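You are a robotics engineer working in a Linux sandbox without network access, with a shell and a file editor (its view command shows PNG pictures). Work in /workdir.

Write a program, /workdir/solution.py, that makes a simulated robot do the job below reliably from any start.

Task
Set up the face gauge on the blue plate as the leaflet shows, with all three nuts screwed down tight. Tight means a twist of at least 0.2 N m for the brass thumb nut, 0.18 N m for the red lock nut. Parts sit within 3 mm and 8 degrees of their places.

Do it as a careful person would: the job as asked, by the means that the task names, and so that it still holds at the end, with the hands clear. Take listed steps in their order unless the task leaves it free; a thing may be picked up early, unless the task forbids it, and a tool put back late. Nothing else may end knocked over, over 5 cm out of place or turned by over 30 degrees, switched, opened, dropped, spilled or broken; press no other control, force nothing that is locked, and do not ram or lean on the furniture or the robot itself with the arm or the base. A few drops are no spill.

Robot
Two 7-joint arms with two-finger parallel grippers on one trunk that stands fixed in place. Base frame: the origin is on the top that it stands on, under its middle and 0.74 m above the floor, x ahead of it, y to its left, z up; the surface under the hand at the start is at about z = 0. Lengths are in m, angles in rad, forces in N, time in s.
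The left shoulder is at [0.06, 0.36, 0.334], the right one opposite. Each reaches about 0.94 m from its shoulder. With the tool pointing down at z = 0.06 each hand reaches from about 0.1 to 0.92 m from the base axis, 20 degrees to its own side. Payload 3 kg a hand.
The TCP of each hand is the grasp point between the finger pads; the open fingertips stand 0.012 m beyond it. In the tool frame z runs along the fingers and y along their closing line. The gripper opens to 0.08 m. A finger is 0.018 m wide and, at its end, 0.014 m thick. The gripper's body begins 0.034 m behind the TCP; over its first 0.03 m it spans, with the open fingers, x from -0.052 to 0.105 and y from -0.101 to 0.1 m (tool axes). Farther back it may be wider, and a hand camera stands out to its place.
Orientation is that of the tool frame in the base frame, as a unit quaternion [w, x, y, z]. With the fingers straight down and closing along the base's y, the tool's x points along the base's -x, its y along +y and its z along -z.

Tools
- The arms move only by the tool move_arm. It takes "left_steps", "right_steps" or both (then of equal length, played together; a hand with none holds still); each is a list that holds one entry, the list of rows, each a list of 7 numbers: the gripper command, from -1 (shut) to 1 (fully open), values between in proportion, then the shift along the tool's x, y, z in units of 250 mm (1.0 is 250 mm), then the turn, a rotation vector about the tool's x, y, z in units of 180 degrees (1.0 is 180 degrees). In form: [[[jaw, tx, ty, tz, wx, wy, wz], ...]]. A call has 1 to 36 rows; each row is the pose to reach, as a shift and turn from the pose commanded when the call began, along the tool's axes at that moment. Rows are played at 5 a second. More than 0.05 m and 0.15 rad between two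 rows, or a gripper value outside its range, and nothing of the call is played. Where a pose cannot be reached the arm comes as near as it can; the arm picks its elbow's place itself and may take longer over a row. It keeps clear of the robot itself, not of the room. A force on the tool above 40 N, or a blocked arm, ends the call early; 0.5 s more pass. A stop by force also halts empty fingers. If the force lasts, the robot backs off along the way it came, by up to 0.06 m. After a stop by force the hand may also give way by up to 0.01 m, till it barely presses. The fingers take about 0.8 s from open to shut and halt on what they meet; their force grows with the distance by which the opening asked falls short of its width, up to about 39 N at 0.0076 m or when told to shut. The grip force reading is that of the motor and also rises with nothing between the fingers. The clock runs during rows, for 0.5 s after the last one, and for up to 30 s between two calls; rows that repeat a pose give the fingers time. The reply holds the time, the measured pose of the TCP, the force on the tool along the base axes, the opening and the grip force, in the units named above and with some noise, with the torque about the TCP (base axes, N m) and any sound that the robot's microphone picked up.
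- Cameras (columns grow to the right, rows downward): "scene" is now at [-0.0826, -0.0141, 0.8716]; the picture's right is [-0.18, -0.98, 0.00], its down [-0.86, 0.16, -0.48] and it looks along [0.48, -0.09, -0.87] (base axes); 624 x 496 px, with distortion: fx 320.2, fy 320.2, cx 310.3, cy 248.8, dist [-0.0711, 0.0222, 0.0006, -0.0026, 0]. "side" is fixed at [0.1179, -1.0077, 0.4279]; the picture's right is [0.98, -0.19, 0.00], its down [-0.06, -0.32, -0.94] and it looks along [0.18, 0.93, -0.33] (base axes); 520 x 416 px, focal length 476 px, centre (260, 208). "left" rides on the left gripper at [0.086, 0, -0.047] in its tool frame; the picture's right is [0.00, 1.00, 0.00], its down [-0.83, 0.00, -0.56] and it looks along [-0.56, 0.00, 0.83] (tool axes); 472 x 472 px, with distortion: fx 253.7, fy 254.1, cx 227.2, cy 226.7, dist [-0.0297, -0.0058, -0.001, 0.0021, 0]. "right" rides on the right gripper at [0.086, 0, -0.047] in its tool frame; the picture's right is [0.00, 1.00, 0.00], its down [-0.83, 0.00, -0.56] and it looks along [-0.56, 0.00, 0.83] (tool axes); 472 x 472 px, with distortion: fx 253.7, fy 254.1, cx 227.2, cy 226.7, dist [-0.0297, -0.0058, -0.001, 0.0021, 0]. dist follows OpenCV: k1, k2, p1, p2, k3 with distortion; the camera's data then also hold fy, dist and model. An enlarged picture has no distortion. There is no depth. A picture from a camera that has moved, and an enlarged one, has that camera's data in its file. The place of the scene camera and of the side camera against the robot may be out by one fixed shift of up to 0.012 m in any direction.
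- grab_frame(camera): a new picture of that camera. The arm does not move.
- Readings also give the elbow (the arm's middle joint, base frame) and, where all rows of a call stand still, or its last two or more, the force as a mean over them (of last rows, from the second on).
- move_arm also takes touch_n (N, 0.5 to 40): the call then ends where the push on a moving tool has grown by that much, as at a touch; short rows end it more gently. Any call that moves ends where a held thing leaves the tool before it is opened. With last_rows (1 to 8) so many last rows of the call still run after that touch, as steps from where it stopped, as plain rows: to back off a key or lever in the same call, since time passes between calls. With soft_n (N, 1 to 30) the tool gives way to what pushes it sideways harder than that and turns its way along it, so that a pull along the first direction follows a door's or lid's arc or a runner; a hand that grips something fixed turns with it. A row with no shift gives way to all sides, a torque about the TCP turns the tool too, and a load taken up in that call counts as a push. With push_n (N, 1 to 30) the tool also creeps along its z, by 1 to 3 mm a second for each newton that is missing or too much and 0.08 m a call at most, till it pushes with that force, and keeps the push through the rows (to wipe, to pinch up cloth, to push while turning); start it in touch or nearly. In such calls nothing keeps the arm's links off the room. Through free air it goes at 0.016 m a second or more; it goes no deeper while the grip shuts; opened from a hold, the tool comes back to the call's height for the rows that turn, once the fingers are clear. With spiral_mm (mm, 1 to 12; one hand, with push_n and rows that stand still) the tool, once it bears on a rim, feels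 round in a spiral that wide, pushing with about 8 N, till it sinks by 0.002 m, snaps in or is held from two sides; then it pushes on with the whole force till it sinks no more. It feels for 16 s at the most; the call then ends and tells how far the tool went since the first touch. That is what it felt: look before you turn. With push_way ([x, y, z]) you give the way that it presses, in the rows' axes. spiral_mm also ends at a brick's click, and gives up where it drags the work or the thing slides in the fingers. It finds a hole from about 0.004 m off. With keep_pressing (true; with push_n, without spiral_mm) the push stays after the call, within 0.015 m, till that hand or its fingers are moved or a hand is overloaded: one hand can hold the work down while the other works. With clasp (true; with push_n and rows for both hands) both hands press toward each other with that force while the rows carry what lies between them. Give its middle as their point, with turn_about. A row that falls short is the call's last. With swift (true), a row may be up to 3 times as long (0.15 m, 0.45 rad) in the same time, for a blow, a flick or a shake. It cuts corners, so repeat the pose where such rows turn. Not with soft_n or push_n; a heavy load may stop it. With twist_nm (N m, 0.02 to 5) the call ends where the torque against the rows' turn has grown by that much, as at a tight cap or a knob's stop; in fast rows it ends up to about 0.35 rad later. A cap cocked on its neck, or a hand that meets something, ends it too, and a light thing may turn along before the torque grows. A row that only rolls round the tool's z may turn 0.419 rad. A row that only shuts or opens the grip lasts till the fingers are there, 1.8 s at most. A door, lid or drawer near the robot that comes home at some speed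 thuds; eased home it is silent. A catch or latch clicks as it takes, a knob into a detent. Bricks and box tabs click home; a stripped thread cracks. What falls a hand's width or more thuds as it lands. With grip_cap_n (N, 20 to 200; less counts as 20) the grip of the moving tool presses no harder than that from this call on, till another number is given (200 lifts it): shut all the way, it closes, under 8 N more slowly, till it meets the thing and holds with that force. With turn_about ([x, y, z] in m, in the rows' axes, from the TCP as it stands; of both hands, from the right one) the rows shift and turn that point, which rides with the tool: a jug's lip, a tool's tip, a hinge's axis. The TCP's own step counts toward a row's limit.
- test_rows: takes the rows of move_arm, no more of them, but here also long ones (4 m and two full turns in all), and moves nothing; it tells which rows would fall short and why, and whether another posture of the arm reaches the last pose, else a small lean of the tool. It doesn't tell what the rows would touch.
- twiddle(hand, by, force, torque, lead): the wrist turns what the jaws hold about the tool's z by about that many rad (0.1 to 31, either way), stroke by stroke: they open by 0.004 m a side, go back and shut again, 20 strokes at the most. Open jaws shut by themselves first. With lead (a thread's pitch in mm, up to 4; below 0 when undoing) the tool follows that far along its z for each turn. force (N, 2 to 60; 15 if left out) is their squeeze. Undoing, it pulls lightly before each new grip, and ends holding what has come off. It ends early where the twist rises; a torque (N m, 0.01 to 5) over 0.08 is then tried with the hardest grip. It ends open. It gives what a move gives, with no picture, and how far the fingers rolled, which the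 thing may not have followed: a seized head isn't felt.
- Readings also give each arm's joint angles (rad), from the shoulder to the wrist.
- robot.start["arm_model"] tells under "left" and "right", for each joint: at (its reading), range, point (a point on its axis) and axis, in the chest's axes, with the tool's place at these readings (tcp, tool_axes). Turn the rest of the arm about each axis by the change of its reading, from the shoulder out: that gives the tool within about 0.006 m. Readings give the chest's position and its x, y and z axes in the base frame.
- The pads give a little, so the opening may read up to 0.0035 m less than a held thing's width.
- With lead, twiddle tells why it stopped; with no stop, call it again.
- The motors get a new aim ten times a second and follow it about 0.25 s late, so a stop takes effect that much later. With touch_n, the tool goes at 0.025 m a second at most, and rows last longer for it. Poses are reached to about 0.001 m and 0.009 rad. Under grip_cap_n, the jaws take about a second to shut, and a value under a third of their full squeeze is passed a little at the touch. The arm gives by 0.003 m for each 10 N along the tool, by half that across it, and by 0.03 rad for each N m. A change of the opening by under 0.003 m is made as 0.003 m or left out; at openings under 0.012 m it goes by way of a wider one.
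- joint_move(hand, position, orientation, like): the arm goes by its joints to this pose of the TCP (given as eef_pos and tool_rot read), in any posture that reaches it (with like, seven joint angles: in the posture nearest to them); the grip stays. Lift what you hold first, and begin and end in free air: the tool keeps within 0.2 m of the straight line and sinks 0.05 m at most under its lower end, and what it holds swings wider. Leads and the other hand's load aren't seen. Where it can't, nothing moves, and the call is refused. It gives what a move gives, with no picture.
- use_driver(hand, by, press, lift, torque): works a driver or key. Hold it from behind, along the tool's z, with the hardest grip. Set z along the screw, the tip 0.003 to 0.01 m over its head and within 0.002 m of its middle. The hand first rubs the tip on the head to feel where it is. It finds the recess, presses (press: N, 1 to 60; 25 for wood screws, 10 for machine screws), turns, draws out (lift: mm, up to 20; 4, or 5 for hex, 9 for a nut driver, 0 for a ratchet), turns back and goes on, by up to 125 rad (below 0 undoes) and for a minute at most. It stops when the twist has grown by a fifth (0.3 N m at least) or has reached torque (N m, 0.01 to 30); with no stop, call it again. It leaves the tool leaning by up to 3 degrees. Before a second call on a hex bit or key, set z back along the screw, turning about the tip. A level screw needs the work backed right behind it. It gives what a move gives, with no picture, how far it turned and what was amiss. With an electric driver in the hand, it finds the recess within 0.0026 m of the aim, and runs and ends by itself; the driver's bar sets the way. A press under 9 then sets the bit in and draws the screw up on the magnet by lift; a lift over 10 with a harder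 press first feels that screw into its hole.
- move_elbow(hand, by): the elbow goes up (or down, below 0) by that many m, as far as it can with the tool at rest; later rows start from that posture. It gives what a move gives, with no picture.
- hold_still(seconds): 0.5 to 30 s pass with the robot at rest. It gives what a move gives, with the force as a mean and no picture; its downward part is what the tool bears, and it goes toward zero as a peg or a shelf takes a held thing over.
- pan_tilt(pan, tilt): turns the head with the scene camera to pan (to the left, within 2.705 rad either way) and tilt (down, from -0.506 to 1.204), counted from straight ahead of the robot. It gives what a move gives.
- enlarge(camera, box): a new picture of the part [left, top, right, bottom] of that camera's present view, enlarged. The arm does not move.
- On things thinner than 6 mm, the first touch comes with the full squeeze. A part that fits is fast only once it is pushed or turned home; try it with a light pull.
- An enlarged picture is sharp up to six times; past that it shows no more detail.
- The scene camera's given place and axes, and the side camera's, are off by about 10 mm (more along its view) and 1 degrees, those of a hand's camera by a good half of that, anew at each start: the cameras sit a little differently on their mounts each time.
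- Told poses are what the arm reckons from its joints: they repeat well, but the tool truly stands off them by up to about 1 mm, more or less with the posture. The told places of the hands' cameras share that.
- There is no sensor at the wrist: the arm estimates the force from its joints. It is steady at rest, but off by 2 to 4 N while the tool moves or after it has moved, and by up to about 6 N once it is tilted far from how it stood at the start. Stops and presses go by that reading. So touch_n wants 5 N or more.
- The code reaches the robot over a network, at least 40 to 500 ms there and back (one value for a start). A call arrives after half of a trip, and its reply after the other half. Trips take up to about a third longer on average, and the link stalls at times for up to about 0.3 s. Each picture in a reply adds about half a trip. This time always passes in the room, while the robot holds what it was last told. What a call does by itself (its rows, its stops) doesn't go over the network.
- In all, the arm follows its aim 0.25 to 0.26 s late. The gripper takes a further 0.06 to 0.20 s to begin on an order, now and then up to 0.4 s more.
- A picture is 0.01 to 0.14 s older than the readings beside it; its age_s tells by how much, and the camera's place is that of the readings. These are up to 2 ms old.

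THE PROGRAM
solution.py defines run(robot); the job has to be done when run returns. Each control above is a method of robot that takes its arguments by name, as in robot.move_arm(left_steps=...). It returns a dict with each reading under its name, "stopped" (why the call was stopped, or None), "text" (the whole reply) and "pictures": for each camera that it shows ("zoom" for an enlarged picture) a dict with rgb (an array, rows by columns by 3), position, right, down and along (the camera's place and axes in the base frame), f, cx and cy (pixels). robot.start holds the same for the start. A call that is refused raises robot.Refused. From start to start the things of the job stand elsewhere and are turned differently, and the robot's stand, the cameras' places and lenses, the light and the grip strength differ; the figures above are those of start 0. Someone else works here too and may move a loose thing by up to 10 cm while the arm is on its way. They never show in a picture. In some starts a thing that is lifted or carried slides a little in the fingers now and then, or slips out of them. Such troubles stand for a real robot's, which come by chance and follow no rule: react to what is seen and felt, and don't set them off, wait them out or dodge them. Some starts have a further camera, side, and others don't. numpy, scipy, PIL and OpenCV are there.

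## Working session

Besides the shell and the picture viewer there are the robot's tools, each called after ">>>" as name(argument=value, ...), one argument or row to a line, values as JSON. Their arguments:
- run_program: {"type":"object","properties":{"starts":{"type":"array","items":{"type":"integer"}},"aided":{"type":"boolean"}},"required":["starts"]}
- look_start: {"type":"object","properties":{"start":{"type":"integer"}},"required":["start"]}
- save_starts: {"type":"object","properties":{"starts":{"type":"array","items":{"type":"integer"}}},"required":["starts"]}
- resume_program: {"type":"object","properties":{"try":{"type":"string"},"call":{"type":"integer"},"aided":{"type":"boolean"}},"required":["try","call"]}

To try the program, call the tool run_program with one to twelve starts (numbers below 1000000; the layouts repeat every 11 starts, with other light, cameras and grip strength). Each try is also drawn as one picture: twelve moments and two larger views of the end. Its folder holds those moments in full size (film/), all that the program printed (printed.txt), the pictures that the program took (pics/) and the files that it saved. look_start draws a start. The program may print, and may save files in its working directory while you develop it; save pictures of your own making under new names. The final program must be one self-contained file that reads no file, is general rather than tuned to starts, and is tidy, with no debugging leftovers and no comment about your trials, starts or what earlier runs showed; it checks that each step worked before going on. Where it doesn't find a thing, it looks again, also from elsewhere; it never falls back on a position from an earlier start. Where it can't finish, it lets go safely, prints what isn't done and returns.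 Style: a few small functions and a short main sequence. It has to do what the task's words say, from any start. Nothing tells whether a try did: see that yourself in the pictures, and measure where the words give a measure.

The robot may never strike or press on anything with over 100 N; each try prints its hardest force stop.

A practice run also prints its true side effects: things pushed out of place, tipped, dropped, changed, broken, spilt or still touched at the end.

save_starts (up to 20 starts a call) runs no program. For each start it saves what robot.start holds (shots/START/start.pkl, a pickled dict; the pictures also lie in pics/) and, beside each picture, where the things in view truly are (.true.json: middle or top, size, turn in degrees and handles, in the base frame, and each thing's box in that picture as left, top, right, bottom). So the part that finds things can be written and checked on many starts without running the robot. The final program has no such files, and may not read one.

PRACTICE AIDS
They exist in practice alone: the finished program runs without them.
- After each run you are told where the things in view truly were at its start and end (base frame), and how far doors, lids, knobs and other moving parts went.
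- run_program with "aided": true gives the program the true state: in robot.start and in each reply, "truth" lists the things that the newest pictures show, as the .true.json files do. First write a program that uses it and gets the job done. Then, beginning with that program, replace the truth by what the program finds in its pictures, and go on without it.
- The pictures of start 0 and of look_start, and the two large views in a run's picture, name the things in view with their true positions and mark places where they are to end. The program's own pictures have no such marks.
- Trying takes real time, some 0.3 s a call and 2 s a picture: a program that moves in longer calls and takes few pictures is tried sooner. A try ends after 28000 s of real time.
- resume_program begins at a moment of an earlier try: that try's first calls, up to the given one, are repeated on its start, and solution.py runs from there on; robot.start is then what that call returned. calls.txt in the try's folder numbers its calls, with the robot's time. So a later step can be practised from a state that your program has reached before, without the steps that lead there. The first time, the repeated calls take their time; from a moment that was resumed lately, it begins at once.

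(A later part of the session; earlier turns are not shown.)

>>> run_program(
  starts=[227,226,223,225],
  aided=true,
)

```text
start 227: the program ran to its end; ended at 1635 s after 564 calls; force stops 0; side effects: none; picture: runs/023_start227/film.png
truly, at the start (base frame, m): rest button middle [0.119, 0.032, 0.012], turned 35.0 degrees; rest button middle [0.377, 0.331, 0.012], turned -175.0 degrees; rest button middle [0.446, 0.055, 0.012], turned 112.0 degrees; centring pilot middle [0.079, 0.195, 0.025], turned 142.0 degrees; green-banded ring middle [-0.024, -0.18, 0.008], turned 2.0 degrees; riser sleeve middle [0.391, 0.037, 0.014], turned 166.0 degrees; strap clamp middle [0.251, -0.234, 0.006], turned -118.0 degrees; riser sleeve middle [0.302, -0.093, 0.014], turned 108.0 degrees; strap clamp middle [0.159, -0.164, 0.006], turned 119.0 degrees; square column middle [0.265, 0.255, 0.056], turned -90.0 degrees; dial gauge middle [0.345, 0.157, 0.015], turned 59.0 degrees; brass thumb nut middle [0.356, -0.119, 0.008], turned 31.0 degrees; brass thumb nut middle [0.309, -0.231, 0.008], turned -139.0 degrees; red lock nut middle [0.357, -0.172, 0.008], turned -57.0 degrees; leaflet middle [0.583, 0.01, 0.133], turned -90.0 degrees; dial stand middle [0.375, 0.241, 0.025], turned -90.0 degrees
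truly, at the end (base frame, m): rest button middle [0.265, 0.04, 0.022], turned -55.0 degrees; rest button middle [0.235, 0.023, 0.022], turned 66.0 degrees; rest button middle [0.235, 0.057, 0.022], turned -37.0 degrees; centring pilot middle [0.245, 0.04, 0.032], turned 112.0 degrees; green-banded ring middle [0.245, 0.04, 0.042], turned 34.0 degrees; riser sleeve middle [0.245, 0.09, 0.036], turned -179.0 degrees; strap clamp middle [0.246, -0.008, 0.055], turned -91.0 degrees; riser sleeve middle [0.245, -0.01, 0.036], turned 108.0 degrees; strap clamp middle [0.245, 0.09, 0.055], turned 89.0 degrees; square column middle [0.322, 0.04, 0.056], turned -90.0 degrees; dial gauge middle [0.295, 0.04, 0.096], turned -90.0 degrees; brass thumb nut middle [0.245, 0.09, 0.068], turned 41.0 degrees; brass thumb nut middle [0.245, -0.01, 0.068], turned -129.0 degrees; red lock nut middle [0.321, 0.04, 0.102], turned -80.0 degrees
ring: the right arm found no way
ring: the ring is not in the fingers

start 226: the program ran to its end; ended at 1685 s after 674 calls; force stops 0; side effects: none; picture: runs/023_start226/film.png
truly, at the start (base frame, m): rest button middle [0.429, 0.164, 0.012], turned 51.0 degrees; rest button middle [0.534, 0.27, 0.012], turned -166.0 degrees; rest button middle [0.337, 0.193, 0.012], turned 161.0 degrees; centring pilot middle [0.399, 0.388, 0.025], turned 131.0 degrees; green-banded ring middle [0.142, 0.154, 0.008], turned -141.0 degrees; riser sleeve middle [0.236, -0.045, 0.014], turned -118.0 degrees; strap clamp middle [0.175, -0.257, 0.006], turned -43.0 degrees; riser sleeve middle [0.435, -0.237, 0.014], turned 150.0 degrees; strap clamp middle [0.356, -0.225, 0.006], turned 124.0 degrees; square column middle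 [0.277, 0.286, 0.056], turned -86.0 degrees; dial gauge middle [0.352, -0.021, 0.042], turned 44.0 degrees; brass thumb nut middle [0.167, 0.018, 0.008], turned 53.0 degrees; brass thumb nut middle [0.267, -0.094, 0.008], turned 164.0 degrees; red lock nut middle [0.088, -0.071, 0.008], turned -132.0 degrees; leaflet middle [0.595, -0.062, 0.133], turned -87.0 degrees; dial stand middle [0.425, 0.29, 0.025], turned -90.0 degrees
truly, at the end (base frame, m): rest button middle [0.285, 0.107, 0.022], turned -114.0 degrees; rest button middle [0.285, 0.073, 0.022], turned 88.0 degrees; rest button middle [0.314, 0.09, 0.022], turned -44.0 degrees; centring pilot middle [0.295, 0.09, 0.032], turned -167.0 degrees; green-banded ring middle [0.295, 0.09, 0.042], turned -175.0 degrees; riser sleeve middle [0.296, 0.04, 0.036], turned -93.0 degrees; strap clamp middle [0.294, 0.042, 0.055], turned -90.0 degrees; riser sleeve middle [0.295, 0.14, 0.036], turned -125.0 degrees; strap clamp middle [0.295, 0.139, 0.055], turned 90.0 degrees; square column middle [0.372, 0.09, 0.056], turned -91.0 degrees; dial gauge middle [0.345, 0.09, 0.096], turned -90.0 degrees; brass thumb nut middle [0.295, 0.14, 0.068], turned 34.0 degrees; brass thumb nut middle [0.295, 0.04, 0.068], turned 130.0 degrees; red lock nut middle [0.372, 0.09, 0.102], turned 86.0 degrees
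pilot: the fingers did not close on the pilot
sleeve: the sleeve is not in the fingers

start 223: the program ran to its end; ended at 1351 s after 451 calls; force stops 0; side effects: none; picture: runs/023_start223/film.png
truly, at the start (base frame, m): rest button middle [0.128, 0.251, 0.012], turned -125.0 degrees; rest button middle [0.175, 0.032, 0.006], turned 90.0 degrees; rest button middle [0.398, -0.041, 0.012], turned -115.0 degrees; centring pilot middle [0.147, 0.086, 0.012], turned 90.0 degrees; green-banded ring middle [0.181, -0.348, 0.008], turned -165.0 degrees; riser sleeve middle [0.118, 0.119, 0.014], turned 168.0 degrees; strap clamp middle [0.231, -0.138, 0.006], turned 116.0 degrees; riser sleeve middle [0.14, -0.061, 0.014], turned 137.0 degrees; strap clamp middle [0.106, 0.021, 0.006], turned 146.0 degrees; square column middle [0.259, 0.277, 0.056], turned -84.0 degrees; dial gauge middle [0.344, 0.018, 0.042], turned 131.0 degrees; brass thumb nut middle [0.343, -0.113, 0.008], turned -173.0 degrees; brass thumb nut middle [0.194, -0.221, 0.008], turned 96.0 degrees; red lock nut middle [0.068, -0.187, 0.008], turned -3.0 degrees; leaflet middle [0.556, -0.109, 0.133], turned -97.0 degrees; dial stand middle [0.375, 0.24, 0.025], turned -90.0 degrees
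truly, at the end (base frame, m): rest button middle [0.235, 0.057, 0.022], turned 126.0 degrees; rest button middle [0.264, 0.04, 0.022], turned -144.0 degrees; centring pilot middle [0.161, 0.056, 0.012], turned -170.0 degrees; green-banded ring middle [0.181, -0.348, 0.008], turned -165.0 degrees; riser sleeve middle [0.4, 0.389, 0.014], turned 159.0 degrees; strap clamp middle [0.231, -0.138, 0.006], turned 116.0 degrees; riser sleeve middle [0.14, -0.061, 0.014], turned 137.0 degrees; strap clamp middle [0.106, 0.021, 0.006], turned 146.0 degrees; square column middle [0.259, 0.277, 0.056], turned -84.0 degrees; dial gauge middle [0.344, 0.018, 0.042], turned 131.0 degrees; brass thumb nut middle [0.343, -0.113, 0.008], turned -173.0 degrees; brass thumb nut middle [0.194, -0.221, 0.008], turned 96.0 degrees; red lock nut middle [0.068, -0.187, 0.008], turned -3.0 degrees
button: the button is not where it was seen
button: the fingers did not close on the button
pilot: the hand did not get to the pilot
pilot: the left arm found no way
pilot: there is no way to take the pilot
pilot: there is no way to take the pilot
pilot: there is no way to take the pilot
pilot: there is no way to take the pilot
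pilot: there is no way to take the pilot
pilot: there is no way to take the pilot
pilot: there is no way to take the pilot
pilot: there is no way to take the pilot
pilot: there is no way to take the pilot
pilot: there is no way to take the pilot
pilot: there is no way to take the pilot
pilot: there is no way to take the pilot
pilot: there is no way to take the pilot
pilot: there is no way to take the pilot
pilot: there is no way to take the pilot
pilot: there is no way to take the pilot
pilot: there is no way to take the pilot
pilot: there is no way to take the pilot

start 225: the program ran to its end; ended at 1439 s after 593 calls; force stops 0; side effects: none; picture: runs/023_start225/film.png
truly, at the start (base frame, m): rest button middle [0.214, 0.1, 0.012], turned -4.0 degrees; rest button middle [0.346, 0.297, 0.012], turned 121.0 degrees; rest button middle [0.477, 0.212, 0.012], turned 95.0 degrees; centring pilot middle [0.089, 0.002, 0.025], turned 29.0 degrees; green-banded ring middle [0.434, -0.452, 0.008], turned 149.0 degrees; riser sleeve middle [0.425, -0.118, 0.014], turned -43.0 degrees; strap clamp middle [0.154, -0.019, 0.006], turned -12.0 degrees; riser sleeve middle [0.201, -0.167, 0.014], turned 101.0 degrees; strap clamp middle [0.298, -0.317, 0.006], turned -19.0 degrees; square column middle [0.319, 0.166, 0.056], turned -88.0 degrees; dial gauge middle [0.441, -0.036, 0.031], turned 84.0 degrees; brass thumb nut middle [0.352, -0.24, 0.008], turned -90.0 degrees; brass thumb nut middle [0.275, -0.407, 0.008], turned 63.0 degrees; red lock nut middle [0.085, -0.227, 0.008], turned 119.0 degrees; leaflet middle [0.609, -0.117, 0.133], turned -91.0 degrees; dial stand middle [0.425, 0.14, 0.025], turned -90.0 degrees
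truly, at the end (base frame, m): rest button middle [0.314, -0.06, 0.022], turned -91.0 degrees; rest button middle [0.285, -0.077, 0.022], turned 149.0 degrees; rest button middle [0.285, -0.043, 0.022], turned 5.0 degrees; centring pilot middle [0.295, -0.06, 0.032], turned 44.0 degrees; green-banded ring middle [0.295, -0.06, 0.042], turned -136.0 degrees; riser sleeve middle [0.295, -0.01, 0.036], turned -14.0 degrees; strap clamp middle [0.295, -0.011, 0.055], turned 90.0 degrees; riser sleeve middle [0.295, -0.11, 0.036], turned 115.0 degrees; strap clamp middle [0.296, -0.109, 0.055], turned -90.0 degrees; square column middle [0.372, -0.06, 0.056], turned -92.0 degrees; dial gauge middle [0.345, -0.059, 0.096], turned -91.0 degrees; brass thumb nut middle [0.295, -0.01, 0.068], turned 80.0 degrees; brass thumb nut middle [0.295, -0.11, 0.068], turned 84.0 degrees; red lock nut middle [0.371, -0.06, 0.102], turned 167.0 degrees
brass nut: the right arm found no way
```

```bash
cd /workdir; grep -v "] check \|] found " runs/023_start223/log.txt | cut -c1-210 | head -150
```

```text
[  31|  4] plate 0.8085 [0.2338, 0.0187, 0.0184]
[  45|  7] plate 0.8056 [0.2449, 0.0445, 0.0194]
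[  88| 10] mounts [[-4.43, -1.18, -2.84, -0.41, 0.22, 0.25], [1.62, -2.52, 13.61, 0.12, 0.01, -0.03]] rms 0.1909
[  89| 10] leaflet 0.8666999936103821 [0.47, -0.09, 0.0] -7.5
[ 113| 24] STATE bearings 34
[ 116| 27] direct 3.164
[ 116| 27] hold button [0.3982, -0.0408, 0.012] left tcp [-0.0, 0.0, 13.5] z [0.0, 0.0, -1.0] x [-1.0, 0.0, -0.0] w 12 c 1.6 0.259 0.008
[ 153| 28] inspect 8 button [0.7, 0.24, 0.34, 0.29, 0.69, 0.69] [0.4, -0.1, 0.0] [-0.0, 0.0, 1.0]
[ 156| 31] direct 2.7565
[ 170| 31] in None [0.11, -0.38, -0.11, -0.14, -0.08, -0.09]
[ 173| 31] closed left 11.0 of 12.06 27.6 [1.4, -1.2, 2.1]
[ 178| 32] deliver 0.3202 tcp [-0.2, -0.1, 13.5] z [0.0, 0.0, -1.0] x [-0.9, 0.5, 0.0] w 12 c 0.0
[ 189| 32] plate 9 0.8056 [0.39, -0.34, 0.04, 0.08, 0.0, -0.02]
[ 193| 32] in hand 10 button 0.7232 1 [1.2, 0.2, -1.12, -0.18, -0.14, -0.0]
[ 206| 32] lowered False [-0.15, -0.1, 0.4] [0.9, -0.8, 2.7]
[ 216| 32] plate 11 0.7842 [0.28, -0.15, -0.08, 0.03, -0.04, 0.08]
[ 219| 32] seated 12 0.7518 [-0.12, 0.09, 1.0, -0.03, -0.08, -0.01] t 132.2
[ 219| 32] STATE button 70
[ 271| 82] direct 11.1833
[ 271| 82] hold button [0.129, 0.2526, 0.012] right tcp [-3.8, 0.0, 16.5] z [0.5, 0.0, -0.87] x [-0.9, 0.0, -0.5] w 12 c 2.5 3.7648 0.008
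[ 313| 83] inspect 13 button [0.43, 0.02, 0.16, 0.14, 0.34, 0.42] [-2.7, 0.9, 0.0] [0.0, -0.0, 1.0]
[ 359|129] direct 12.1734
[ 396|129] in None [0.53, -0.22, -0.21, -0.1, -0.36, 0.06]
[ 398|129] closed right 10.8 of 12.06 27.7 [-0.9, 0.8, 1.7]
[ 404|130] deliver 4.197 tcp [2.4, -3.5, 16.3] z [-0.24, 0.43, -0.87] x [0.4, -0.8, -0.5] w 12 c 0.0
[ 424|131] plate 14 0.813 [0.05, -0.1, -0.58, 0.11, 0.12, -0.04]
[ 428|131] in hand 15 button 0.7058 1 [1.33, 0.04, -1.53, 0.15, -1.05, -0.08]
[ 441|131] lowered True [-0.0, 0.37, 0.47] [-1.3, -0.9, 1.5]
[ 449|131] plate 16 0.8131 [-0.12, -0.01, -0.61, 0.09, 0.17, -0.01]
[ 452|131] seated 17 0.8755 [-0.0, 0.26, 0.39, -0.07, -0.12, -0.02] t 254.8
[ 452|131] STATE button 107
[ 453|131] direct None
[ 454|132] relay (np.float64(7.769912395001871), 'tcp [0.0, -0.0, 13.5] z [-0.0, 0.0, -1.0] x [1.0, -0.0, -0.0] w 12 c 1.6')
[ 454|132] hold button [0.1745, 0.0332, 0.006] left tcp [-7.5, 0.0, -9.5] z [1.0, 0.0, 0.0] x [0.0, 0.0, -1.0] w 8 c 2.3 1.906 0.008
[ 472|133] left jump short None [-1.1, 0.1, 0.2, 0.3, -0.1, -0.2] [0.73, 0.02, 0.41, 2.85, -0.03, 0.27, -1.95] [0.57, 0.02, 0.57, 2.85, -0.05, 0.28, -1.93] []
[ 476|134] inspect 18 button [0.51, 0.43, 0.37, 0.24, 0.35, 0.51] [-0.5, -0.5, 0.0] [1.0, 0.0, 0.0]
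[ 476|134] direct None
[ 478|135] relay (np.float64(6.722763741330777), 'tcp [0.0, -0.0, 13.5] z [-0.0, 0.0, -1.0] x [1.0, -0.0, -0.0] w 12 c 1.6')
[ 478|135] hold button [0.174, 0.0327, 0.006] right tcp [-7.5, 0.0, -9.5] z [1.0, 0.0, 0.0] x [0.0, 0.0, -1.0] w 8 c 2.3 1.1317 0.008
[ 498|136] inspect 19 button [0.36, 0.41, 0.19, 0.27, 0.26, 0.41] [6.5, -0.3, 6.0] [0.0, 0.0, 1.0]
[ 498|136] TROUBLE the button is not where it was seen
[ 503|137] right jump short None [0.2, -0.4, 0.2, 0.1, 0.1, 0.0] [1.19, -0.05, -0.08, 2.73, -0.01, 0.46, -0.58] [1.03, -0.05, 0.08, 2.73, 0.01, 0.46, -0.6] []
[ 507|137] plate 20 0.7654 [-0.29, -0.35, 0.12, -0.07, -0.01, -0.02]
[ 510|137] seated 21 0.1406 [-0.09, -0.04, 10.79, 0.0, 0.04, -0.01] t 299.5
[ 517|138] plate 22 0.7634 [0.3, -0.08, -0.21, 0.02, 0.05, 0.01]
[ 520|138] seated 23 0.1327 [0.06, -0.05, 0.36, 0.02, 0.03, -0.0] t 306.7
[ 528|141] direct None
[ 529|143] relay (np.float64(7.41648957951983), 'tcp [0.0, -0.0, 13.5] z [-0.0, 0.0, -1.0] x [1.0, -0.0, -0.0] w 12 c 1.6')
[ 529|143] hold button [0.1743, 0.0332, 0.006] left tcp [-7.5, 0.0, -9.5] z [1.0, 0.0, 0.0] x [0.0, 0.0, -1.0] w 8 c 2.3 1.8476 0.008
[ 541|143] left jump short None [-0.7, 0.5, -0.2, 0.0, -0.2, -0.3] [0.79, 0.02, 0.36, 2.85, -0.02, 0.27, -1.95] [0.59, 0.02, 0.55, 2.86, -0.05, 0.27, -1.93] []
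[ 544|144] inspect 25 button [0.52, 0.42, 0.33, 0.22, 0.34, 0.51] [-0.2, -0.7, 0.0] [1.0, -0.0, 0.0]
[ 544|144] direct None
[ 545|145] relay (np.float64(6.659892887899815), 'tcp [0.0, -0.0, 13.5] z [-0.0, 0.0, -1.0] x [1.0, -0.0, -0.0] w 12 c 1.6')
[ 545|145] hold button [0.174, 0.0325, 0.006] right tcp [-7.5, 0.0, -9.5] z [1.0, 0.0, 0.0] x [0.0, 0.0, -1.0] w 8 c 2.3 1.0698 0.008
[ 559|146] inspect 26 button [0.39, 0.44, 0.19, 0.28, 0.31, 0.43] [6.7, -0.0, 6.0] [-0.0, 0.0, 1.0]
[ 562|149] direct 2.7607
[ 575|149] in None [0.28, 0.19, 0.0, 0.11, -0.11, -0.16]
[ 577|149] closed right 0.0 of 12.06 21.2 [0.3, 0.5, 1.0]
[ 581|149] TROUBLE the fingers did not close on the button
[ 598|151] plate 27 0.7959 [0.04, 0.15, 0.16, 0.03, 0.03, -0.03]
[ 601|151] seated 28 0.1003 [0.16, 0.05, 0.97, -0.02, 0.08, 0.0] t 383.2
[ 606|151] plate 29 0.8165 [0.14, -0.03, 0.08, 0.01, 0.02, -0.03]
[ 609|151] seated 30 0.1147 [0.17, -0.01, 1.0, 0.0, 0.08, 0.0] t 388.9
[ 616|153] direct None
[ 618|154] relay (np.float64(7.199962389393463), 'tcp [0.0, -0.0, 13.5] z [-0.0, 0.0, -1.0] x [1.0, -0.0, -0.0] w 12 c 1.6')
[ 618|154] hold button [0.1744, 0.033, 0.006] left tcp [-7.5, 0.0, -9.5] z [1.0, 0.0, 0.0] x [0.0, 0.0, -1.0] w 8 c 2.3 1.4974 0.008
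[ 628|155] inspect 32 button [0.51, 0.46, 0.52, 0.23, 0.26, 0.5] [-0.6, -0.5, 0.0] [1.0, -0.0, 0.0]
[ 628|155] direct None
[ 629|156] relay (np.float64(6.605996366767555), 'tcp [0.0, -0.0, 13.5] z [-0.0, 0.0, -1.0] x [1.0, -0.0, -0.0] w 12 c 1.6')
[ 629|156] hold button [0.1737, 0.0325, 0.006] right tcp [-7.5, 0.0, -9.5] z [1.0, 0.0, 0.0] x [0.0, 0.0, -1.0] w 8 c 2.3 1.0293 0.008
[ 646|157] inspect 33 button [0.48, 0.41, 0.3, 0.31, 0.36] [0.3, 0.0, 0.0] [1.0, -0.0, 0.0]
[ 647|158] direct None
[ 648|159] relay (np.float64(6.786582951316071), 'tcp [0.0, -0.0, 13.5] z [-0.0, 0.0, -1.0] x [1.0, -0.0, -0.0] w 12 c 1.6')
[ 648|159] hold button [0.174, 0.0325, 0.006] left tcp [-7.5, 0.0, -9.5] z [1.0, 0.0, 0.0] x [0.0, 0.0, -1.0] w 8 c 2.3 1.3047 0.008
[ 663|160] left jump short None [-1.0, 0.5, -0.4, -0.2, -0.0, -0.0] [0.79, 0.02, 0.36, 2.85, -0.03, 0.27, -1.98] [0.61, 0.02, 0.53, 2.86, -0.03, 0.26, -1.97] []
[ 666|160] inspect 34 button [0.53, 0.46, 0.32, 0.31, 0.52] [0.1, -0.1, 0.0] [1.0, -0.0, 0.0]
[ 666|160] direct None
[ 667|161] relay (np.float64(6.726056592265202), 'tcp [0.0, -0.0, 13.5] z [-0.0, 0.0, -1.0] x [1.0, -0.0, -0.0] w 12 c 1.6')
[ 667|161] hold button [0.1741, 0.0324, 0.006] right tcp [-7.5, 0.0, -9.5] z [1.0, 0.0, 0.0] x [0.0, 0.0, -1.0] w 8 c 2.3 1.1399 0.008
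[ 684|162] inspect 35 button [0.37, 0.42, 0.2, 0.47, 0.35, 0.47] [-0.2, 0.1, 0.0] [1.0, -0.0, 0.0]
[ 684|163] direct None
[ 685|164] relay (np.float64(6.730048464123762), 'tcp [0.0, -0.0, 13.5] z [-0.0, 0.0, -1.0] x [1.0, -0.0, -0.0] w 12 c 1.6')
[ 686|164] direct None
[ 687|165] relay (np.float64(6.735304191551172), 'tcp [0.0, -0.0, 13.5] z [-0.0, 0.0, -1.0] x [1.0, -0.0, -0.0] w 12 c 1.6')
[ 687|165] hold button [0.1739, 0.0325, 0.006] right tcp [-7.5, 0.0, -9.5] z [1.0, 0.0, 0.0] x [0.0, 0.0, -1.0] w 8 c 2.3 0.6875 0.008
[ 694|166] inspect 36 button [0.37, 0.42, 0.47, 0.23, 0.33, 0.36] [-0.0, -0.0, -0.0] [1.0, -0.0, 0.0]
[ 694|166] direct None
[ 695|167] relay (np.float64(6.705001297114404), 'tcp [0.0, -0.0, 13.5] z [-0.0, 0.0, -1.0] x [1.0, -0.0, -0.0] w 12 c 1.6')
[ 708|167] in None [0.53, -0.33, -0.33, -0.0, -0.12, -0.19]
[ 710|167] closed right 7.0 of 7.9 27.5 [0.7, 0.6, 1.1]
[ 715|167] deliver None tcp [7.2, -0.4, -10.0] z [-1.0, 0.0, -0.0] x [0.0, -0.0, -1.0] w 8 c 0.0
[ 717|167] in hand 37 button 0.6718 1 [1.48, 0.59, -1.02, -0.01, -0.31, 0.69]
[ 718|168] hand over tcp [6.2, 0.3, -8.5] z [-1.0, 0.0, -0.01] x [0.0, 0.0, -1.0] w 8 c 0.0 tcp [-0.0, 0.0, 15.5] z [0.0, 0.0, -1.0] x [-1.0, 0.0, -0.0] w 12 c 2.0
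[ 739|172] in hand 38 button 0.6669 1 [-0.09, 0.17, 0.02, -0.0, -0.15, 0.02]
[ 752|172] offered 39 0.7914 [1.03, 0.21, -0.39, 0.16, -0.21, 0.16]
[ 765|172] in None [0.18, 0.26, -0.59, 0.05, -0.01, -0.18]
[ 767|172] closed left 11.0 of 12.06 28.0 [3.6, -1.2, -0.8]
[ 783|174] deliver 0.3753 tcp [-0.6, -0.2, 15.7] z [0.0, 0.0, -1.0] x [-1.0, -0.0, -0.0] w 12 c 0.0
[ 791|174] left jump short None [-0.2, -0.2, -0.2, -0.2, -0.1, -0.1] [0.88, -0.04, 0.22, 2.79, 0.03, 0.39, -3.13] [0.72, -0.04, 0.39, 2.79, 0.05, 0.39, -3.14] []
[ 796|174] plate 40 0.7665 [0.01, -0.45, -0.15, -0.02, 0.06, 0.04]
[ 800|174] in hand 41 button 0.6886 1 [0.72, 0.17, -0.27, -0.19, 0.42, 0.02]
[ 813|174] lowered True [0.37, -0.17, 0.49] [1.8, -1.3, 0.7]
[ 820|174] plate 42 0.7768 [-0.18, -0.4, -0.05, -0.04, 0.09, 0.04]
[ 823|174] seated 43 0.8183 [0.19, 0.18, 0.43, 0.02, 0.01, 0.03] t 544.0
[ 823|174] STATE button 254
[ 824|176] direct None
[ 832|183] relay (np.float64(4.927995887681174), 'tcp [-0.0, 0.0, 29.5] z [0.0, 0.0, -1.0] x [-1.0, 0.0, -0.0] w 24 c 1.2')
[ 832|183] hold pilot [0.1473, 0.0875, 0.0122] right tcp [3.0, 0.0, 4.3] z [-0.97, 0.0, 0.26] x [0.3, 0.0, 1.0] w 24 c 1.1 0.766 0.008
[ 857|184] inspect 44 pilot [0.78, 0.77, 0.58, 0.77] [-0.0, -0.3, 0.0] [1.0, -0.0, 0.0]
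[ 858|185] direct None
[ 867|193] relay (np.float64(3.3483116773563903), 'tcp [-0.0, 0.0, 29.5] z [0.0, 0.0, -1.0] x [-1.0, 0.0, -0.0] w 24 c 1.2')
[ 885|193] in stopped in row 5 (right hand): the force on the tool changed by as much as was asked; the commanded pose now lies on the row's line, as far along as the tool got [5.3, 0.45, 17.77, -0.0, -0.07, 0.
[ 887|193] TROUBLE the hand did not get to the pilot
[ 917|201] direct None
[ 966|249] relay None
[ 995|251] left jump short None [0.5, -0.2, -0.1, -0.0, -0.0, 0.1] [0.96, 0.02, 0.19, 2.61, 0.19, 0.94, 0.22] [0.73, 0.02, 0.42, 2.61, 0.18, 0.94, 0.22] []
[ 999|251] inspect 46 pilot [0.78, 0.77, 0.77, 0.39, 0.31, 0.38, 0.77] [0.2, -0.7, 0.0] [1.0, -0.0, -0.0]
[ 999|251] direct None
[1046|298] relay None
[1066|318] shift aside sleeve
[1066|318] hold sleeve [0.1185, 0.1206, 0.0137] left tcp [-0.5, 0.0, 17.9] z [0.26, 0.0, -0.97] x [-1.0, 0.0, -0.3] w 18 c 0.7 2.318 0.008
[1097|321] left refused it found no way there; nothing [-0.56, 1.03, 1.54, 2.43, -0.68, 1.28, -1.38] [-0.76, 0.72, 1.7, 3.0, -1.06, 0.95, -2.53]
[1099|321] left refused it found no way there; nothing [-0.56, 1.03, 1.54, 2.43, -0.68, 1.28, -1.38] [-0.77, 1.34, 1.74, 2.96, -1.18, 1.56, -2.38]
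[1103|322] left refused it found no way there; nothing [-0.38, 1.04, 1.61, 2.46, -0.77, 1.15, -1.84] [-0.76, 0.72, 1.7, 3.0, -1.06, 0.95, -2.53]
[1104|323] left refused it found no way there; nothing [-0.38, 1.04, 1.61, 2.46, -0.77, 1.15, -1.84] [-0.77, 1.34, 1.74, 2.96, -1.18, 1.56, -2.38]
[1107|323] left refused it found no way there; nothing [-0.46, 1.0, 1.72, 2.39, -0.61, 1.2, -1.93] [-0.76, 0.72, 1.7, 3.0, -1.06, 0.95, -2.53]
[1108|324] left refused it found no way there; nothing [-0.46, 1.0, 1.72, 2.39, -0.61, 1.2, -1.93] [-0.77, 1.34, 1.74, 2.96, -1.18, 1.56, -2.38]
[1110|324] left refused it found no way there; nothing [-0.43, 1.04, 1.67, 2.34, -0.64, 1.24, -1.88] [-0.76, 0.72, 1.7, 3.0, -1.06, 0.95, -2.53]
[1111|324] left refused it found no way there; nothing [-0.43, 1.04, 1.67, 2.34, -0.64, 1.24, -1.88] [-0.77, 1.34, 1.74, 2.96, -1.18, 1.56, -2.38]
[1114|325] left refused it found no way there; nothing [-0.63, 0.92, 1.8, 2.46, -0.94, 1.11, -2.03] [-0.76, 0.72, 1.7, 3.0, -1.06, 0.95, -2.53]
[1115|325] left refused it found no way there; nothing [-0.63, 0.92, 1.8, 2.46, -0.94, 1.11, -2.03] [-0.77, 1.34, 1.74, 2.96, -1.18, 1.56, -2.38]
[1115|325] TROUBLE the left arm found no way
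[1115|326] direct None
[1173|383] relay None
[1195|404] shift aside sleeve
[1195|404] hold sleeve [0.1185, 0.1206, 0.0137] right tcp [-0.5, 0.0, 17.9] z [0.26, 0.0, -0.97] x [-1.0, 0.0, -0.3] w 18 c 0.7 2.5536 0.008
[1236|405] inspect 47 sleeve [0.75, 0.75, 0.3, 0.3, 0.75] [-0.9, -0.0, 0.1] [0.0, -0.0, 1.0]
[1260|413] in None [-0.25, -0.3, -0.12, -0.32, -0.13, 0.24]
[1262|413] closed right 17.5 of 18.04 28.6 [-1.0, 0.7, 2.8]
[1275|413] in hand 48 sleeve 0.6435 1 [0.01, 0.54, -0.25, 0.25, 1.87, -0.04]
[1303|414] lowered False [-0.28, -0.31, 0.36] [-1.3, 0.8, 2.2]
[1308|415] direct None
[1361|468] relay None
[1373|480] TROUBLE there is no way to take the pilot
[1418|482] direct None
[1473|536] relay None
[1486|549] TROUBLE there is no way to take the pilot
[1524|551] direct None
[1579|606] relay None
[1592|619] TROUBLE there is no way to take the pilot
```

```bash
cd /workdir && for s in 227 226 225; do echo == $s; grep "nip\|twiddle\|TROUBLE\|refused\|no route\|jump short\|cannot\|DONE\|MEM" runs/023_start$s/log.txt | cut -c1-330; done
```

```text
== 227
[ 164| 39] right jump short None [0.3, -0.8, -0.4, 0.2, -0.1, 0.0] [0.17, -0.07, 0.19, 2.4, 0.06, 0.96, -1.63] [0.02, -0.07, 0.34, 2.4, 0.07, 0.96, -1.64] []
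[ 553|101] right no route [0.96, 0.068, 0.169, 2.609, -0.01, 0.459, -0.175] [2.1414, 0.2608, -0.5372, 2.6758, -2.5921, -0.5352, 0.0414]
[ 553|101] TROUBLE the right arm found no way
[ 677|132] TROUBLE the ring is not in the fingers
[ 992|167] left refused it found no way there; nothing [0.03, 0.03, 1.22, 2.52, 0.13, 0.88, -0.09] [-1.13, 0.72, 1.89, 2.87, -0.99, 0.84, 0.07]
[1079|169] left refused it found no way there; nothing [0.47, 0.82, 0.86, 1.87, -0.83, 0.86, -3.44] [0.92, -0.07, 0.2, 2.68, 0.02, 0.53, -3.62]
[1357|192] twiddle [0.2452, 0.0898, 0.0826] [-0.7, -0.2, -1.8] 2.068 0.0389 ['fingers rolled: 18.151', 'strokes: 7']
[1456|192] twiddle [0.2449, 0.0898, 0.0793] [-0.7, -0.5, -0.3] 2.073 0.0389 ['fingers rolled: 15.708', 'strokes: 6']
[1543|193] twiddle [0.2456, 0.0903, 0.0782] [0.8, -0.5, -0.5] 0.763 0.0389 ['fingers rolled: 6.737', 'strokes: 6', 'stopped: the twist at the wrist rose to the torque asked for']
[1552|193] nip from 0.236 [-0.03, 0.3, -0.11] 41.2 [('str', -90.0), ('str', 89.0), ('squ', -90.0), ('bra', 44.0), ('bra', -139.0), ('red', -57.0)]
[1558|193] nip to 0.297 [-0.03, 0.11, -0.22] ['stopped in row 3 (right hand): the torque grew by the amount asked; the commanded pose is now the measured one'] [('str', -90.0), ('str', 89.0), ('squ', -90.0), ('bra', 41.0), ('bra', -139.0), ('red', -57.0)]
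[1771|210] twiddle [0.2449, -0.0098, 0.0806] [-2.9, 2.9, -0.1] -3.43 0.0389 ['fingers rolled: 19.897', 'strokes: 7']
[1872|210] twiddle [0.2451, -0.0096, 0.08] [-1.3, 2.2, -0.3] -3.395 0.0389 ['fingers rolled: 15.708', 'strokes: 6']
[1917|210] twiddle [0.2456, -0.0103, 0.0775] [-1.8, 0.8, 0.0] -1.836 0.0389 ['fingers rolled: 2.356', 'strokes: 3', 'stopped: the twist at the wrist rose to the torque asked for']
[1925|210] nip from -1.326 [-0.22, -0.16, 0.06] 41.5 [('str', -91.0), ('str', 89.0), ('squ', -90.0), ('bra', 41.0), ('bra', -125.0), ('red', -57.0)]
[1933|210] nip to -1.464 [-0.31, -0.17, 0.11] ['stopped in row 4 (left hand): the torque grew by the amount asked; the commanded pose is now the measured one'] [('str', -91.0), ('str', 89.0), ('squ', -90.0), ('bra', 41.0), ('bra', -129.0), ('red', -57.0)]
[2362|245] twiddle [0.3221, 0.0403, 0.1139] [-1.5, 0.8, -1.4] -3.267 0.0377 ['fingers rolled: 18.85', 'strokes: 7']
[2493|245] twiddle [0.3227, 0.0398, 0.1116] [-2.0, 0.2, -0.3] -3.22 0.0377 ['fingers rolled: 15.708', 'strokes: 6']
[2544|245] twiddle [0.3228, 0.0398, 0.1114] [-0.3, 0.2, 0.0] -2.691 0.0371 ['fingers rolled: 3.002', 'strokes: 3', 'stopped: the twist at the wrist rose to the torque asked for']
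[2552|245] nip from -2.131 [-0.14, 0.13, 0.09] 41.4 [('str', -91.0), ('str', 89.0), ('squ', -89.0), ('bra', 41.0), ('bra', -129.0), ('red', -74.0)]
[2560|245] nip to -2.225 [-0.18, 0.06, 0.15] ['stopped in row 4 (left hand): the torque grew by the amount asked; the commanded pose is now the measured one'] [('str', -91.0), ('str', 89.0), ('squ', -90.0), ('bra', 41.0), ('bra', -129.0), ('red', -80.0)]
[2575|246] DONE
[2583|246] MEM 344
== 226
[  13|  2] right jump short None [-0.1, -0.2, -0.0, -0.1, 0.1, 0.2] [-0.62, -0.04, 0.06, 1.68, -0.01, 1.5, -0.08] [-0.46, -0.04, -0.1, 1.68, -0.02, 1.5, -0.08] []
[  46|  8] left jump short None [0.1, -0.1, 0.1, -0.2, -0.0, -0.1] [0.66, 0.09, -0.01, 2.31, 0.24, 1.26, 0.32] [0.5, 0.09, 0.16, 2.31, 0.23, 1.26, 0.33] []
[ 447| 77] TROUBLE the fingers did not close on the pilot
[ 751|141] TROUBLE the sleeve is not in the fingers
[ 901|162] left refused it found no way there; nothing [1.89, 0.17, -0.72, 2.74, -0.64, 0.09, 1.35] [0.71, -0.33, -0.08, 2.61, 0.59, 1.59, -0.53]
[1029|167] right jump short None [-0.1, 0.2, 0.2, 0.1, -0.1, -0.0] [0.54, -0.05, -0.12, 2.96, -0.03, 0.24, 1.42] [0.36, -0.06, 0.08, 2.96, 0.02, 0.24, 1.39] []
[1451|203] twiddle [0.2953, 0.1401, 0.0816] [1.1, -0.4, -0.1] 2.068 0.039 ['fingers rolled: 17.977', 'strokes: 7']
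[1546|204] twiddle [0.2954, 0.1399, 0.0778] [0.3, -0.3, 0.0] 2.093 0.0399 ['fingers rolled: 15.708', 'strokes: 6']
[1651|204] twiddle [0.2954, 0.1403, 0.0774] [0.5, -2.2, 0.6] -0.094 0.0387 ['fingers rolled: 6.161', 'strokes: 8', 'stopped: the twist at the wrist rose to the torque asked for']
[1659|204] nip from -0.62 [0.26, 0.17, 0.22] 20.8 [('str', -90.0), ('str', 90.0), ('squ', -86.0), ('bra', 34.0), ('bra', 164.0), ('red', -132.0)]
[1669|204] nip to -0.094 [0.16, 0.03, 0.31] [] [('str', -90.0), ('str', 90.0), ('squ', -86.0), ('bra', 34.0), ('bra', 164.0), ('red', -132.0)]
[1740|223] right jump short None [0.2, 0.0, 0.0, -0.0, -0.0, 0.0] [0.87, 0.05, 0.17, 2.52, -0.02, 0.57, 0.02] [0.68, 0.05, 0.35, 2.52, -0.04, 0.57, 0.04] []
[1847|224] twiddle [0.2954, 0.0403, 0.0809] [0.6, -1.6, -0.2] 2.065 0.0393 ['fingers rolled: 18.151', 'strokes: 7']
[1939|224] twiddle [0.2954, 0.0397, 0.0781] [0.5, -1.2, -0.5] 2.063 0.0402 ['fingers rolled: 15.708', 'strokes: 6']
[2008|224] twiddle [0.2952, 0.0399, 0.0773] [2.6, -0.7, -0.2] -0.412 0.0399 ['fingers rolled: 4.102', 'strokes: 5', 'stopped: the twist at the wrist rose to the torque asked for']
[2015|224] nip from -0.946 [0.13, 0.17, 0.02] 20.9 [('str', -90.0), ('str', 90.0), ('squ', -86.0), ('bra', 34.0), ('bra', 130.0), ('red', -132.0)]
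[2027|224] nip to -0.4 [0.04, 0.12, 0.34] [] [('str', -90.0), ('str', 90.0), ('squ', -86.0), ('bra', 34.0), ('bra', 130.0), ('red', -132.0)]
[2525|277] twiddle [0.3717, 0.0904, 0.115] [-1.0, -1.1, -0.2] -3.173 0.0381 ['fingers rolled: 18.85', 'strokes: 7']
[2648|277] twiddle [0.3724, 0.0906, 0.1108] [1.4, -2.0, 0.5] -3.325 0.0378 ['fingers rolled: 15.882', 'strokes: 6']
[2711|278] twiddle [0.372, 0.0913, 0.1113] [-2.1, -1.3, 0.6] -0.646 0.0378 ['fingers rolled: 3.211', 'strokes: 4', 'stopped: the twist at the wrist rose to the torque asked for']
[2719|278] nip from -0.052 [0.28, 0.16, -0.13] 20.6 [('str', -90.0), ('str', 90.0), ('squ', -89.0), ('bra', 34.0), ('bra', 130.0), ('red', 88.0)]
[2724|278] nip to -0.11 [0.21, -0.09, 0.07] ['stopped in row 3 (left hand): the torque grew by the amount asked; the commanded pose is now the measured one'] [('str', -90.0), ('str', 90.0), ('squ', -91.0), ('bra', 34.0), ('bra', 130.0), ('red', 86.0)]
[2736|278] DONE
[2743|279] MEM 397
== 225
[ 793|140] left jump short None [0.2, 0.2, 0.3, 0.1, 0.3, -0.3] [0.37, -0.01, 0.64, 2.6, 0.01, 0.54, -0.57] [0.56, -0.0, 0.44, 2.6, 0.01, 0.55, -0.58] []
[1066|155] twiddle [0.2949, -0.0102, 0.0796] [-0.3, 0.5, -0.3] -3.382 0.0389 ['fingers rolled: 19.722', 'strokes: 7']
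[1169|155] twiddle [0.295, -0.0099, 0.0788] [-0.5, -0.6, 0.6] -3.365 0.0389 ['fingers rolled: 15.708', 'strokes: 6']
[1215|155] twiddle [0.295, -0.0096, 0.0773] [-1.0, 0.6, 0.5] -1.939 0.0389 ['fingers rolled: 2.356', 'strokes: 3', 'stopped: the twist at the wrist rose to the torque asked for']
[1222|155] nip from -1.419 [0.3, 0.11, 0.02] 41.7 [('str', 90.0), ('str', -90.0), ('squ', -88.0), ('bra', 87.0), ('bra', 63.0), ('red', 119.0)]
[1229|155] nip to -1.62 [0.09, -0.15, -0.03] ['stopped in row 6 (left hand): the torque grew by the amount asked; the commanded pose is now the measured one'] [('str', 90.0), ('str', -90.0), ('squ', -88.0), ('bra', 80.0), ('bra', 63.0), ('red', 119.0)]
[1280|172] right jump short None [0.0, 0.0, -0.1, 0.2, -0.2, 0.0] [0.49, 0.13, -0.8, 2.74, -2.84, -0.32, 2.03] [0.88, 0.22, -1.3, 2.79, -2.48, -0.36, 1.58] []
[1341|193] right refused it found no way there; nothing [1.0, 0.26, -1.43, 2.81, -2.4, -0.39, 1.49] [0.69, -0.27, 0.14, 2.89, 0.08, 0.52, 0.23]
[1342|193] right refused it found no way there; nothing [1.0, 0.26, -1.43, 2.81, -2.4, -0.39, 1.49] [0.98, -0.76, -0.88, 2.96, -1.02, 0.71, 0.47]
[1346|193] right refused it found no way there; nothing [1.54, 0.31, -1.95, 2.78, -2.57, -0.55, 1.69] [0.69, -0.27, 0.14, 2.89, 0.08, 0.52, 0.23]
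[1350|193] right refused it found no way there; nothing [1.25, 0.24, -1.93, 2.74, -2.48, -0.46, 1.66] [0.69, -0.27, 0.14, 2.89, 0.08, 0.52, 0.23]
[1352|194] right refused it found no way there; nothing [1.25, 0.24, -1.93, 2.74, -2.48, -0.46, 1.66] [0.32, -1.36, -0.86, 3.01, -0.9, 1.34, 0.02]
[1355|194] right refused it found no way there; nothing [1.21, 0.17, -2.09, 2.71, -2.25, -0.42, 1.52] [0.69, -0.27, 0.14, 2.89, 0.08, 0.52, 0.23]
[1356|194] right refused it found no way there; nothing [1.21, 0.17, -2.09, 2.71, -2.25, -0.42, 1.52] [0.31, -1.33, -0.98, 2.93, -1.06, 1.17, 0.22]
[1357|195] right refused it found no way there; nothing [1.21, 0.17, -2.09, 2.71, -2.25, -0.42, 1.52] [-0.06, -0.6, -0.05, 2.58, -0.03, 1.17, -1.83]
[1361|195] right refused it found no way there; nothing [1.04, 0.14, -1.88, 2.6, -2.2, -0.44, 1.51] [0.69, -0.27, 0.14, 2.89, 0.08, 0.52, 0.23]
[1362|195] right refused it found no way there; nothing [1.04, 0.14, -1.88, 2.6, -2.2, -0.44, 1.51] [0.35, -0.94, -1.16, 2.9, -1.18, 0.7, 0.22]
[1362|195] TROUBLE the right arm found no way
[1369|198] right refused it found no way there; nothing [1.04, 0.14, -1.88, 2.6, -2.2, -0.44, 1.51] [0.78, -0.27, 0.04, 2.89, 0.02, 0.52, -0.25]
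[1370|198] right refused it found no way there; nothing [1.04, 0.14, -1.88, 2.6, -2.2, -0.44, 1.51] [0.35, -0.94, -1.16, 2.9, -1.18, 0.7, 0.22]
[1374|199] right refused it found no way there; nothing [0.96, 0.24, -1.86, 2.5, -2.05, -0.44, 1.48] [0.78, -0.27, 0.04, 2.89, 0.02, 0.52, -0.25]
[1377|199] right refused it found no way there; nothing [0.85, -0.0, -1.85, 2.55, -2.07, -0.45, 1.42] [0.78, -0.27, 0.04, 2.89, 0.02, 0.52, -0.25]
[1378|199] right refused it found no way there; nothing [0.85, -0.0, -1.85, 2.55, -2.07, -0.45, 1.42] [0.28, -0.86, -1.2, 2.83, -1.07, 0.48, 0.22]
[1382|199] right refused it found no way there; nothing [1.0, 0.16, -1.85, 2.55, -1.87, -0.35, 1.23] [0.78, -0.27, 0.04, 2.89, 0.02, 0.52, -0.25]
[1385|200] right refused it found no way there; nothing [0.87, 0.19, -1.81, 2.53, -1.76, -0.28, 1.19] [0.78, -0.27, 0.04, 2.89, 0.02, 0.52, -0.25]
[1386|200] right refused it found no way there; nothing [0.87, 0.19, -1.81, 2.53, -1.76, -0.28, 1.19] [-0.2, -0.31, -0.64, 2.73, -0.95, 0.12, 0.27]
[1387|200] right refused it found no way there; nothing [0.87, 0.19, -1.81, 2.53, -1.76, -0.28, 1.19] [0.14, -1.1, -0.24, 2.82, -0.22, 1.41, -1.68]
[1518|201] twiddle [0.2943, -0.1101, 0.0857] [-0.5, 0.9, 1.1] 1.717 0.0385 ['fingers rolled: 17.628', 'strokes: 7']
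[1623|202] twiddle [0.2943, -0.1098, 0.0807] [-0.2, 1.1, 1.0] 1.784 0.0389 ['fingers rolled: 15.708', 'strokes: 6']
[1689|202] twiddle [0.2947, -0.1102, 0.0802] [-0.2, 1.1, 0.0] -0.846 0.0389 ['fingers rolled: 4.538', 'strokes: 4', 'stopped: the twist at the wrist rose to the torque asked for']
[1696|202] nip from -1.433 [-0.34, 0.06, -0.18] 41.9 [('str', 90.0), ('str', -90.0), ('squ', -88.0), ('bra', 80.0), ('bra', 87.0), ('red', 119.0)]
[1701|202] nip to -1.318 [-0.32, -0.13, -0.21] ['stopped in row 3 (right hand): the torque grew by the amount asked; the commanded pose is now the measured one'] [('str', 90.0), ('str', -90.0), ('squ', -88.0), ('bra', 80.0), ('bra', 84.0), ('red', 119.0)]
[2177|254] twiddle [0.3716, -0.0584, 0.114] [-0.4, 0.3, -1.0] -3.471 0.0384 ['fingers rolled: 19.897', 'strokes: 7']
[2303|254] twiddle [0.3722, -0.0591, 0.1118] [-0.5, 0.0, -0.2] -3.449 0.0382 ['fingers rolled: 15.708', 'strokes: 6']
[2352|254] twiddle [0.3717, -0.0593, 0.1109] [-0.8, -0.4, -0.2] -2.155 0.0378 ['fingers rolled: 2.356', 'strokes: 3', 'stopped: the twist at the wrist rose to the torque asked for']
[2360|254] nip from -1.623 [0.11, 0.06, 0.09] 42.4 [('str', 90.0), ('str', -90.0), ('squ', -90.0), ('bra', 80.0), ('bra', 84.0), ('red', 175.0)]
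[2369|254] nip to -1.808 [0.26, 0.04, 0.13] ['stopped in row 5 (left hand): the torque grew by the amount asked; the commanded pose is now the measured one'] [('str', 90.0), ('str', -90.0), ('squ', -92.0), ('bra', 80.0), ('bra', 84.0), ('red', 167.0)]
[2382|255] DONE
[2389|255] MEM 393
```

```bash
cd /workdir && grep -n "joint_move" runs/023_start225/calls.txt | head -5 | cut -c1-400; grep -c "" runs/023_start225/calls.txt; ls runs/023_start225 | grep -v view_ | head -30; cat runs/*/log.txt | grep -c refused; grep "closed" runs/023_start226/log.txt | cut -c1-100 | head -20
```

```text
4:4 7.3 s joint_move
5:5 10.1 s joint_move
13:13 16.5 s joint_move
14:14 18.7 s joint_move
17:17 24.1 s joint_move
574
calls.txt
film
film.png
log.txt
pics
printed.txt
solution.py
state_138.pkl
state_170.pkl
state_205.pkl
state_237.pkl
state_274.pkl
state_303.pkl
state_336.pkl
state_34.pkl
state_376.pkl
state_432.pkl
state_459.pkl
state_493.pkl
state_572.pkl
state_67.pkl
state_99.pkl
128
[ 168| 38] closed right 10.8 of 12.06 21.6 [0.6, -1.1, -0.2]
[ 264| 49] closed right 11.1 of 12.06 21.2 [0.0, 0.0, -0.1]
[ 341| 58] closed right 11.1 of 12.06 20.5 [0.6, -1.0, 0.4]
[ 444| 77] closed left 0.0 of 24.46 16.9 [-1.0, -1.6, 0.6]
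[ 529|112] closed left 24.0 of 24.46 20.9 [0.6, -2.1, -0.7]
[ 586|119] closed right 24.0 of 24.46 20.8 [0.3, 0.2, -0.2]
[ 679|130] closed right 51.0 of 52.1 20.7 [2.1, -1.6, 1.2]
[ 746|141] closed right 17.1 of 18.04 20.7 [0.0, -1.3, 0.4]
[ 790|150] closed right 17.4 of 18.04 21.0 [0.0, -0.5, 1.1]
[ 880|157] closed left 17.4 of 18.04 20.6 [0.0, -0.3, -0.4]
[ 957|164] closed right 17.1 of 18.04 21.3 [2.1, -0.4, -0.2]
[1042|168] closed right 21.9 of 21.7 20.9 [-0.5, -0.7, -0.1]
[1156|177] closed left 59.4 of 59.7 20.6 [0.9, -0.9, 1.6]
[1199|179] closed left 21.9 of 21.7 21.4 [-1.2, -0.8, -0.8]
[1332|200] closed right 25.2 of 26.2 20.7 [-0.1, -0.4, 1.0]
[1724|219] closed right 25.5 of 26.2 20.9 [0.4, -0.8, 0.0]
[2065|227] closed right 19.8 of 19.6 21.5 [-0.2, 0.1, 0.9]
[2139|238] closed right 24.0 of 23.4 21.1 [-0.1, 0.0, 1.0]
[2282|256] closed left 24.3 of 25.2 20.7 [0.2, -1.7, 0.6]
[2361|274] closed left 24.3 of 25.2 21.1 [-0.2, -1.2, -1.1]
```

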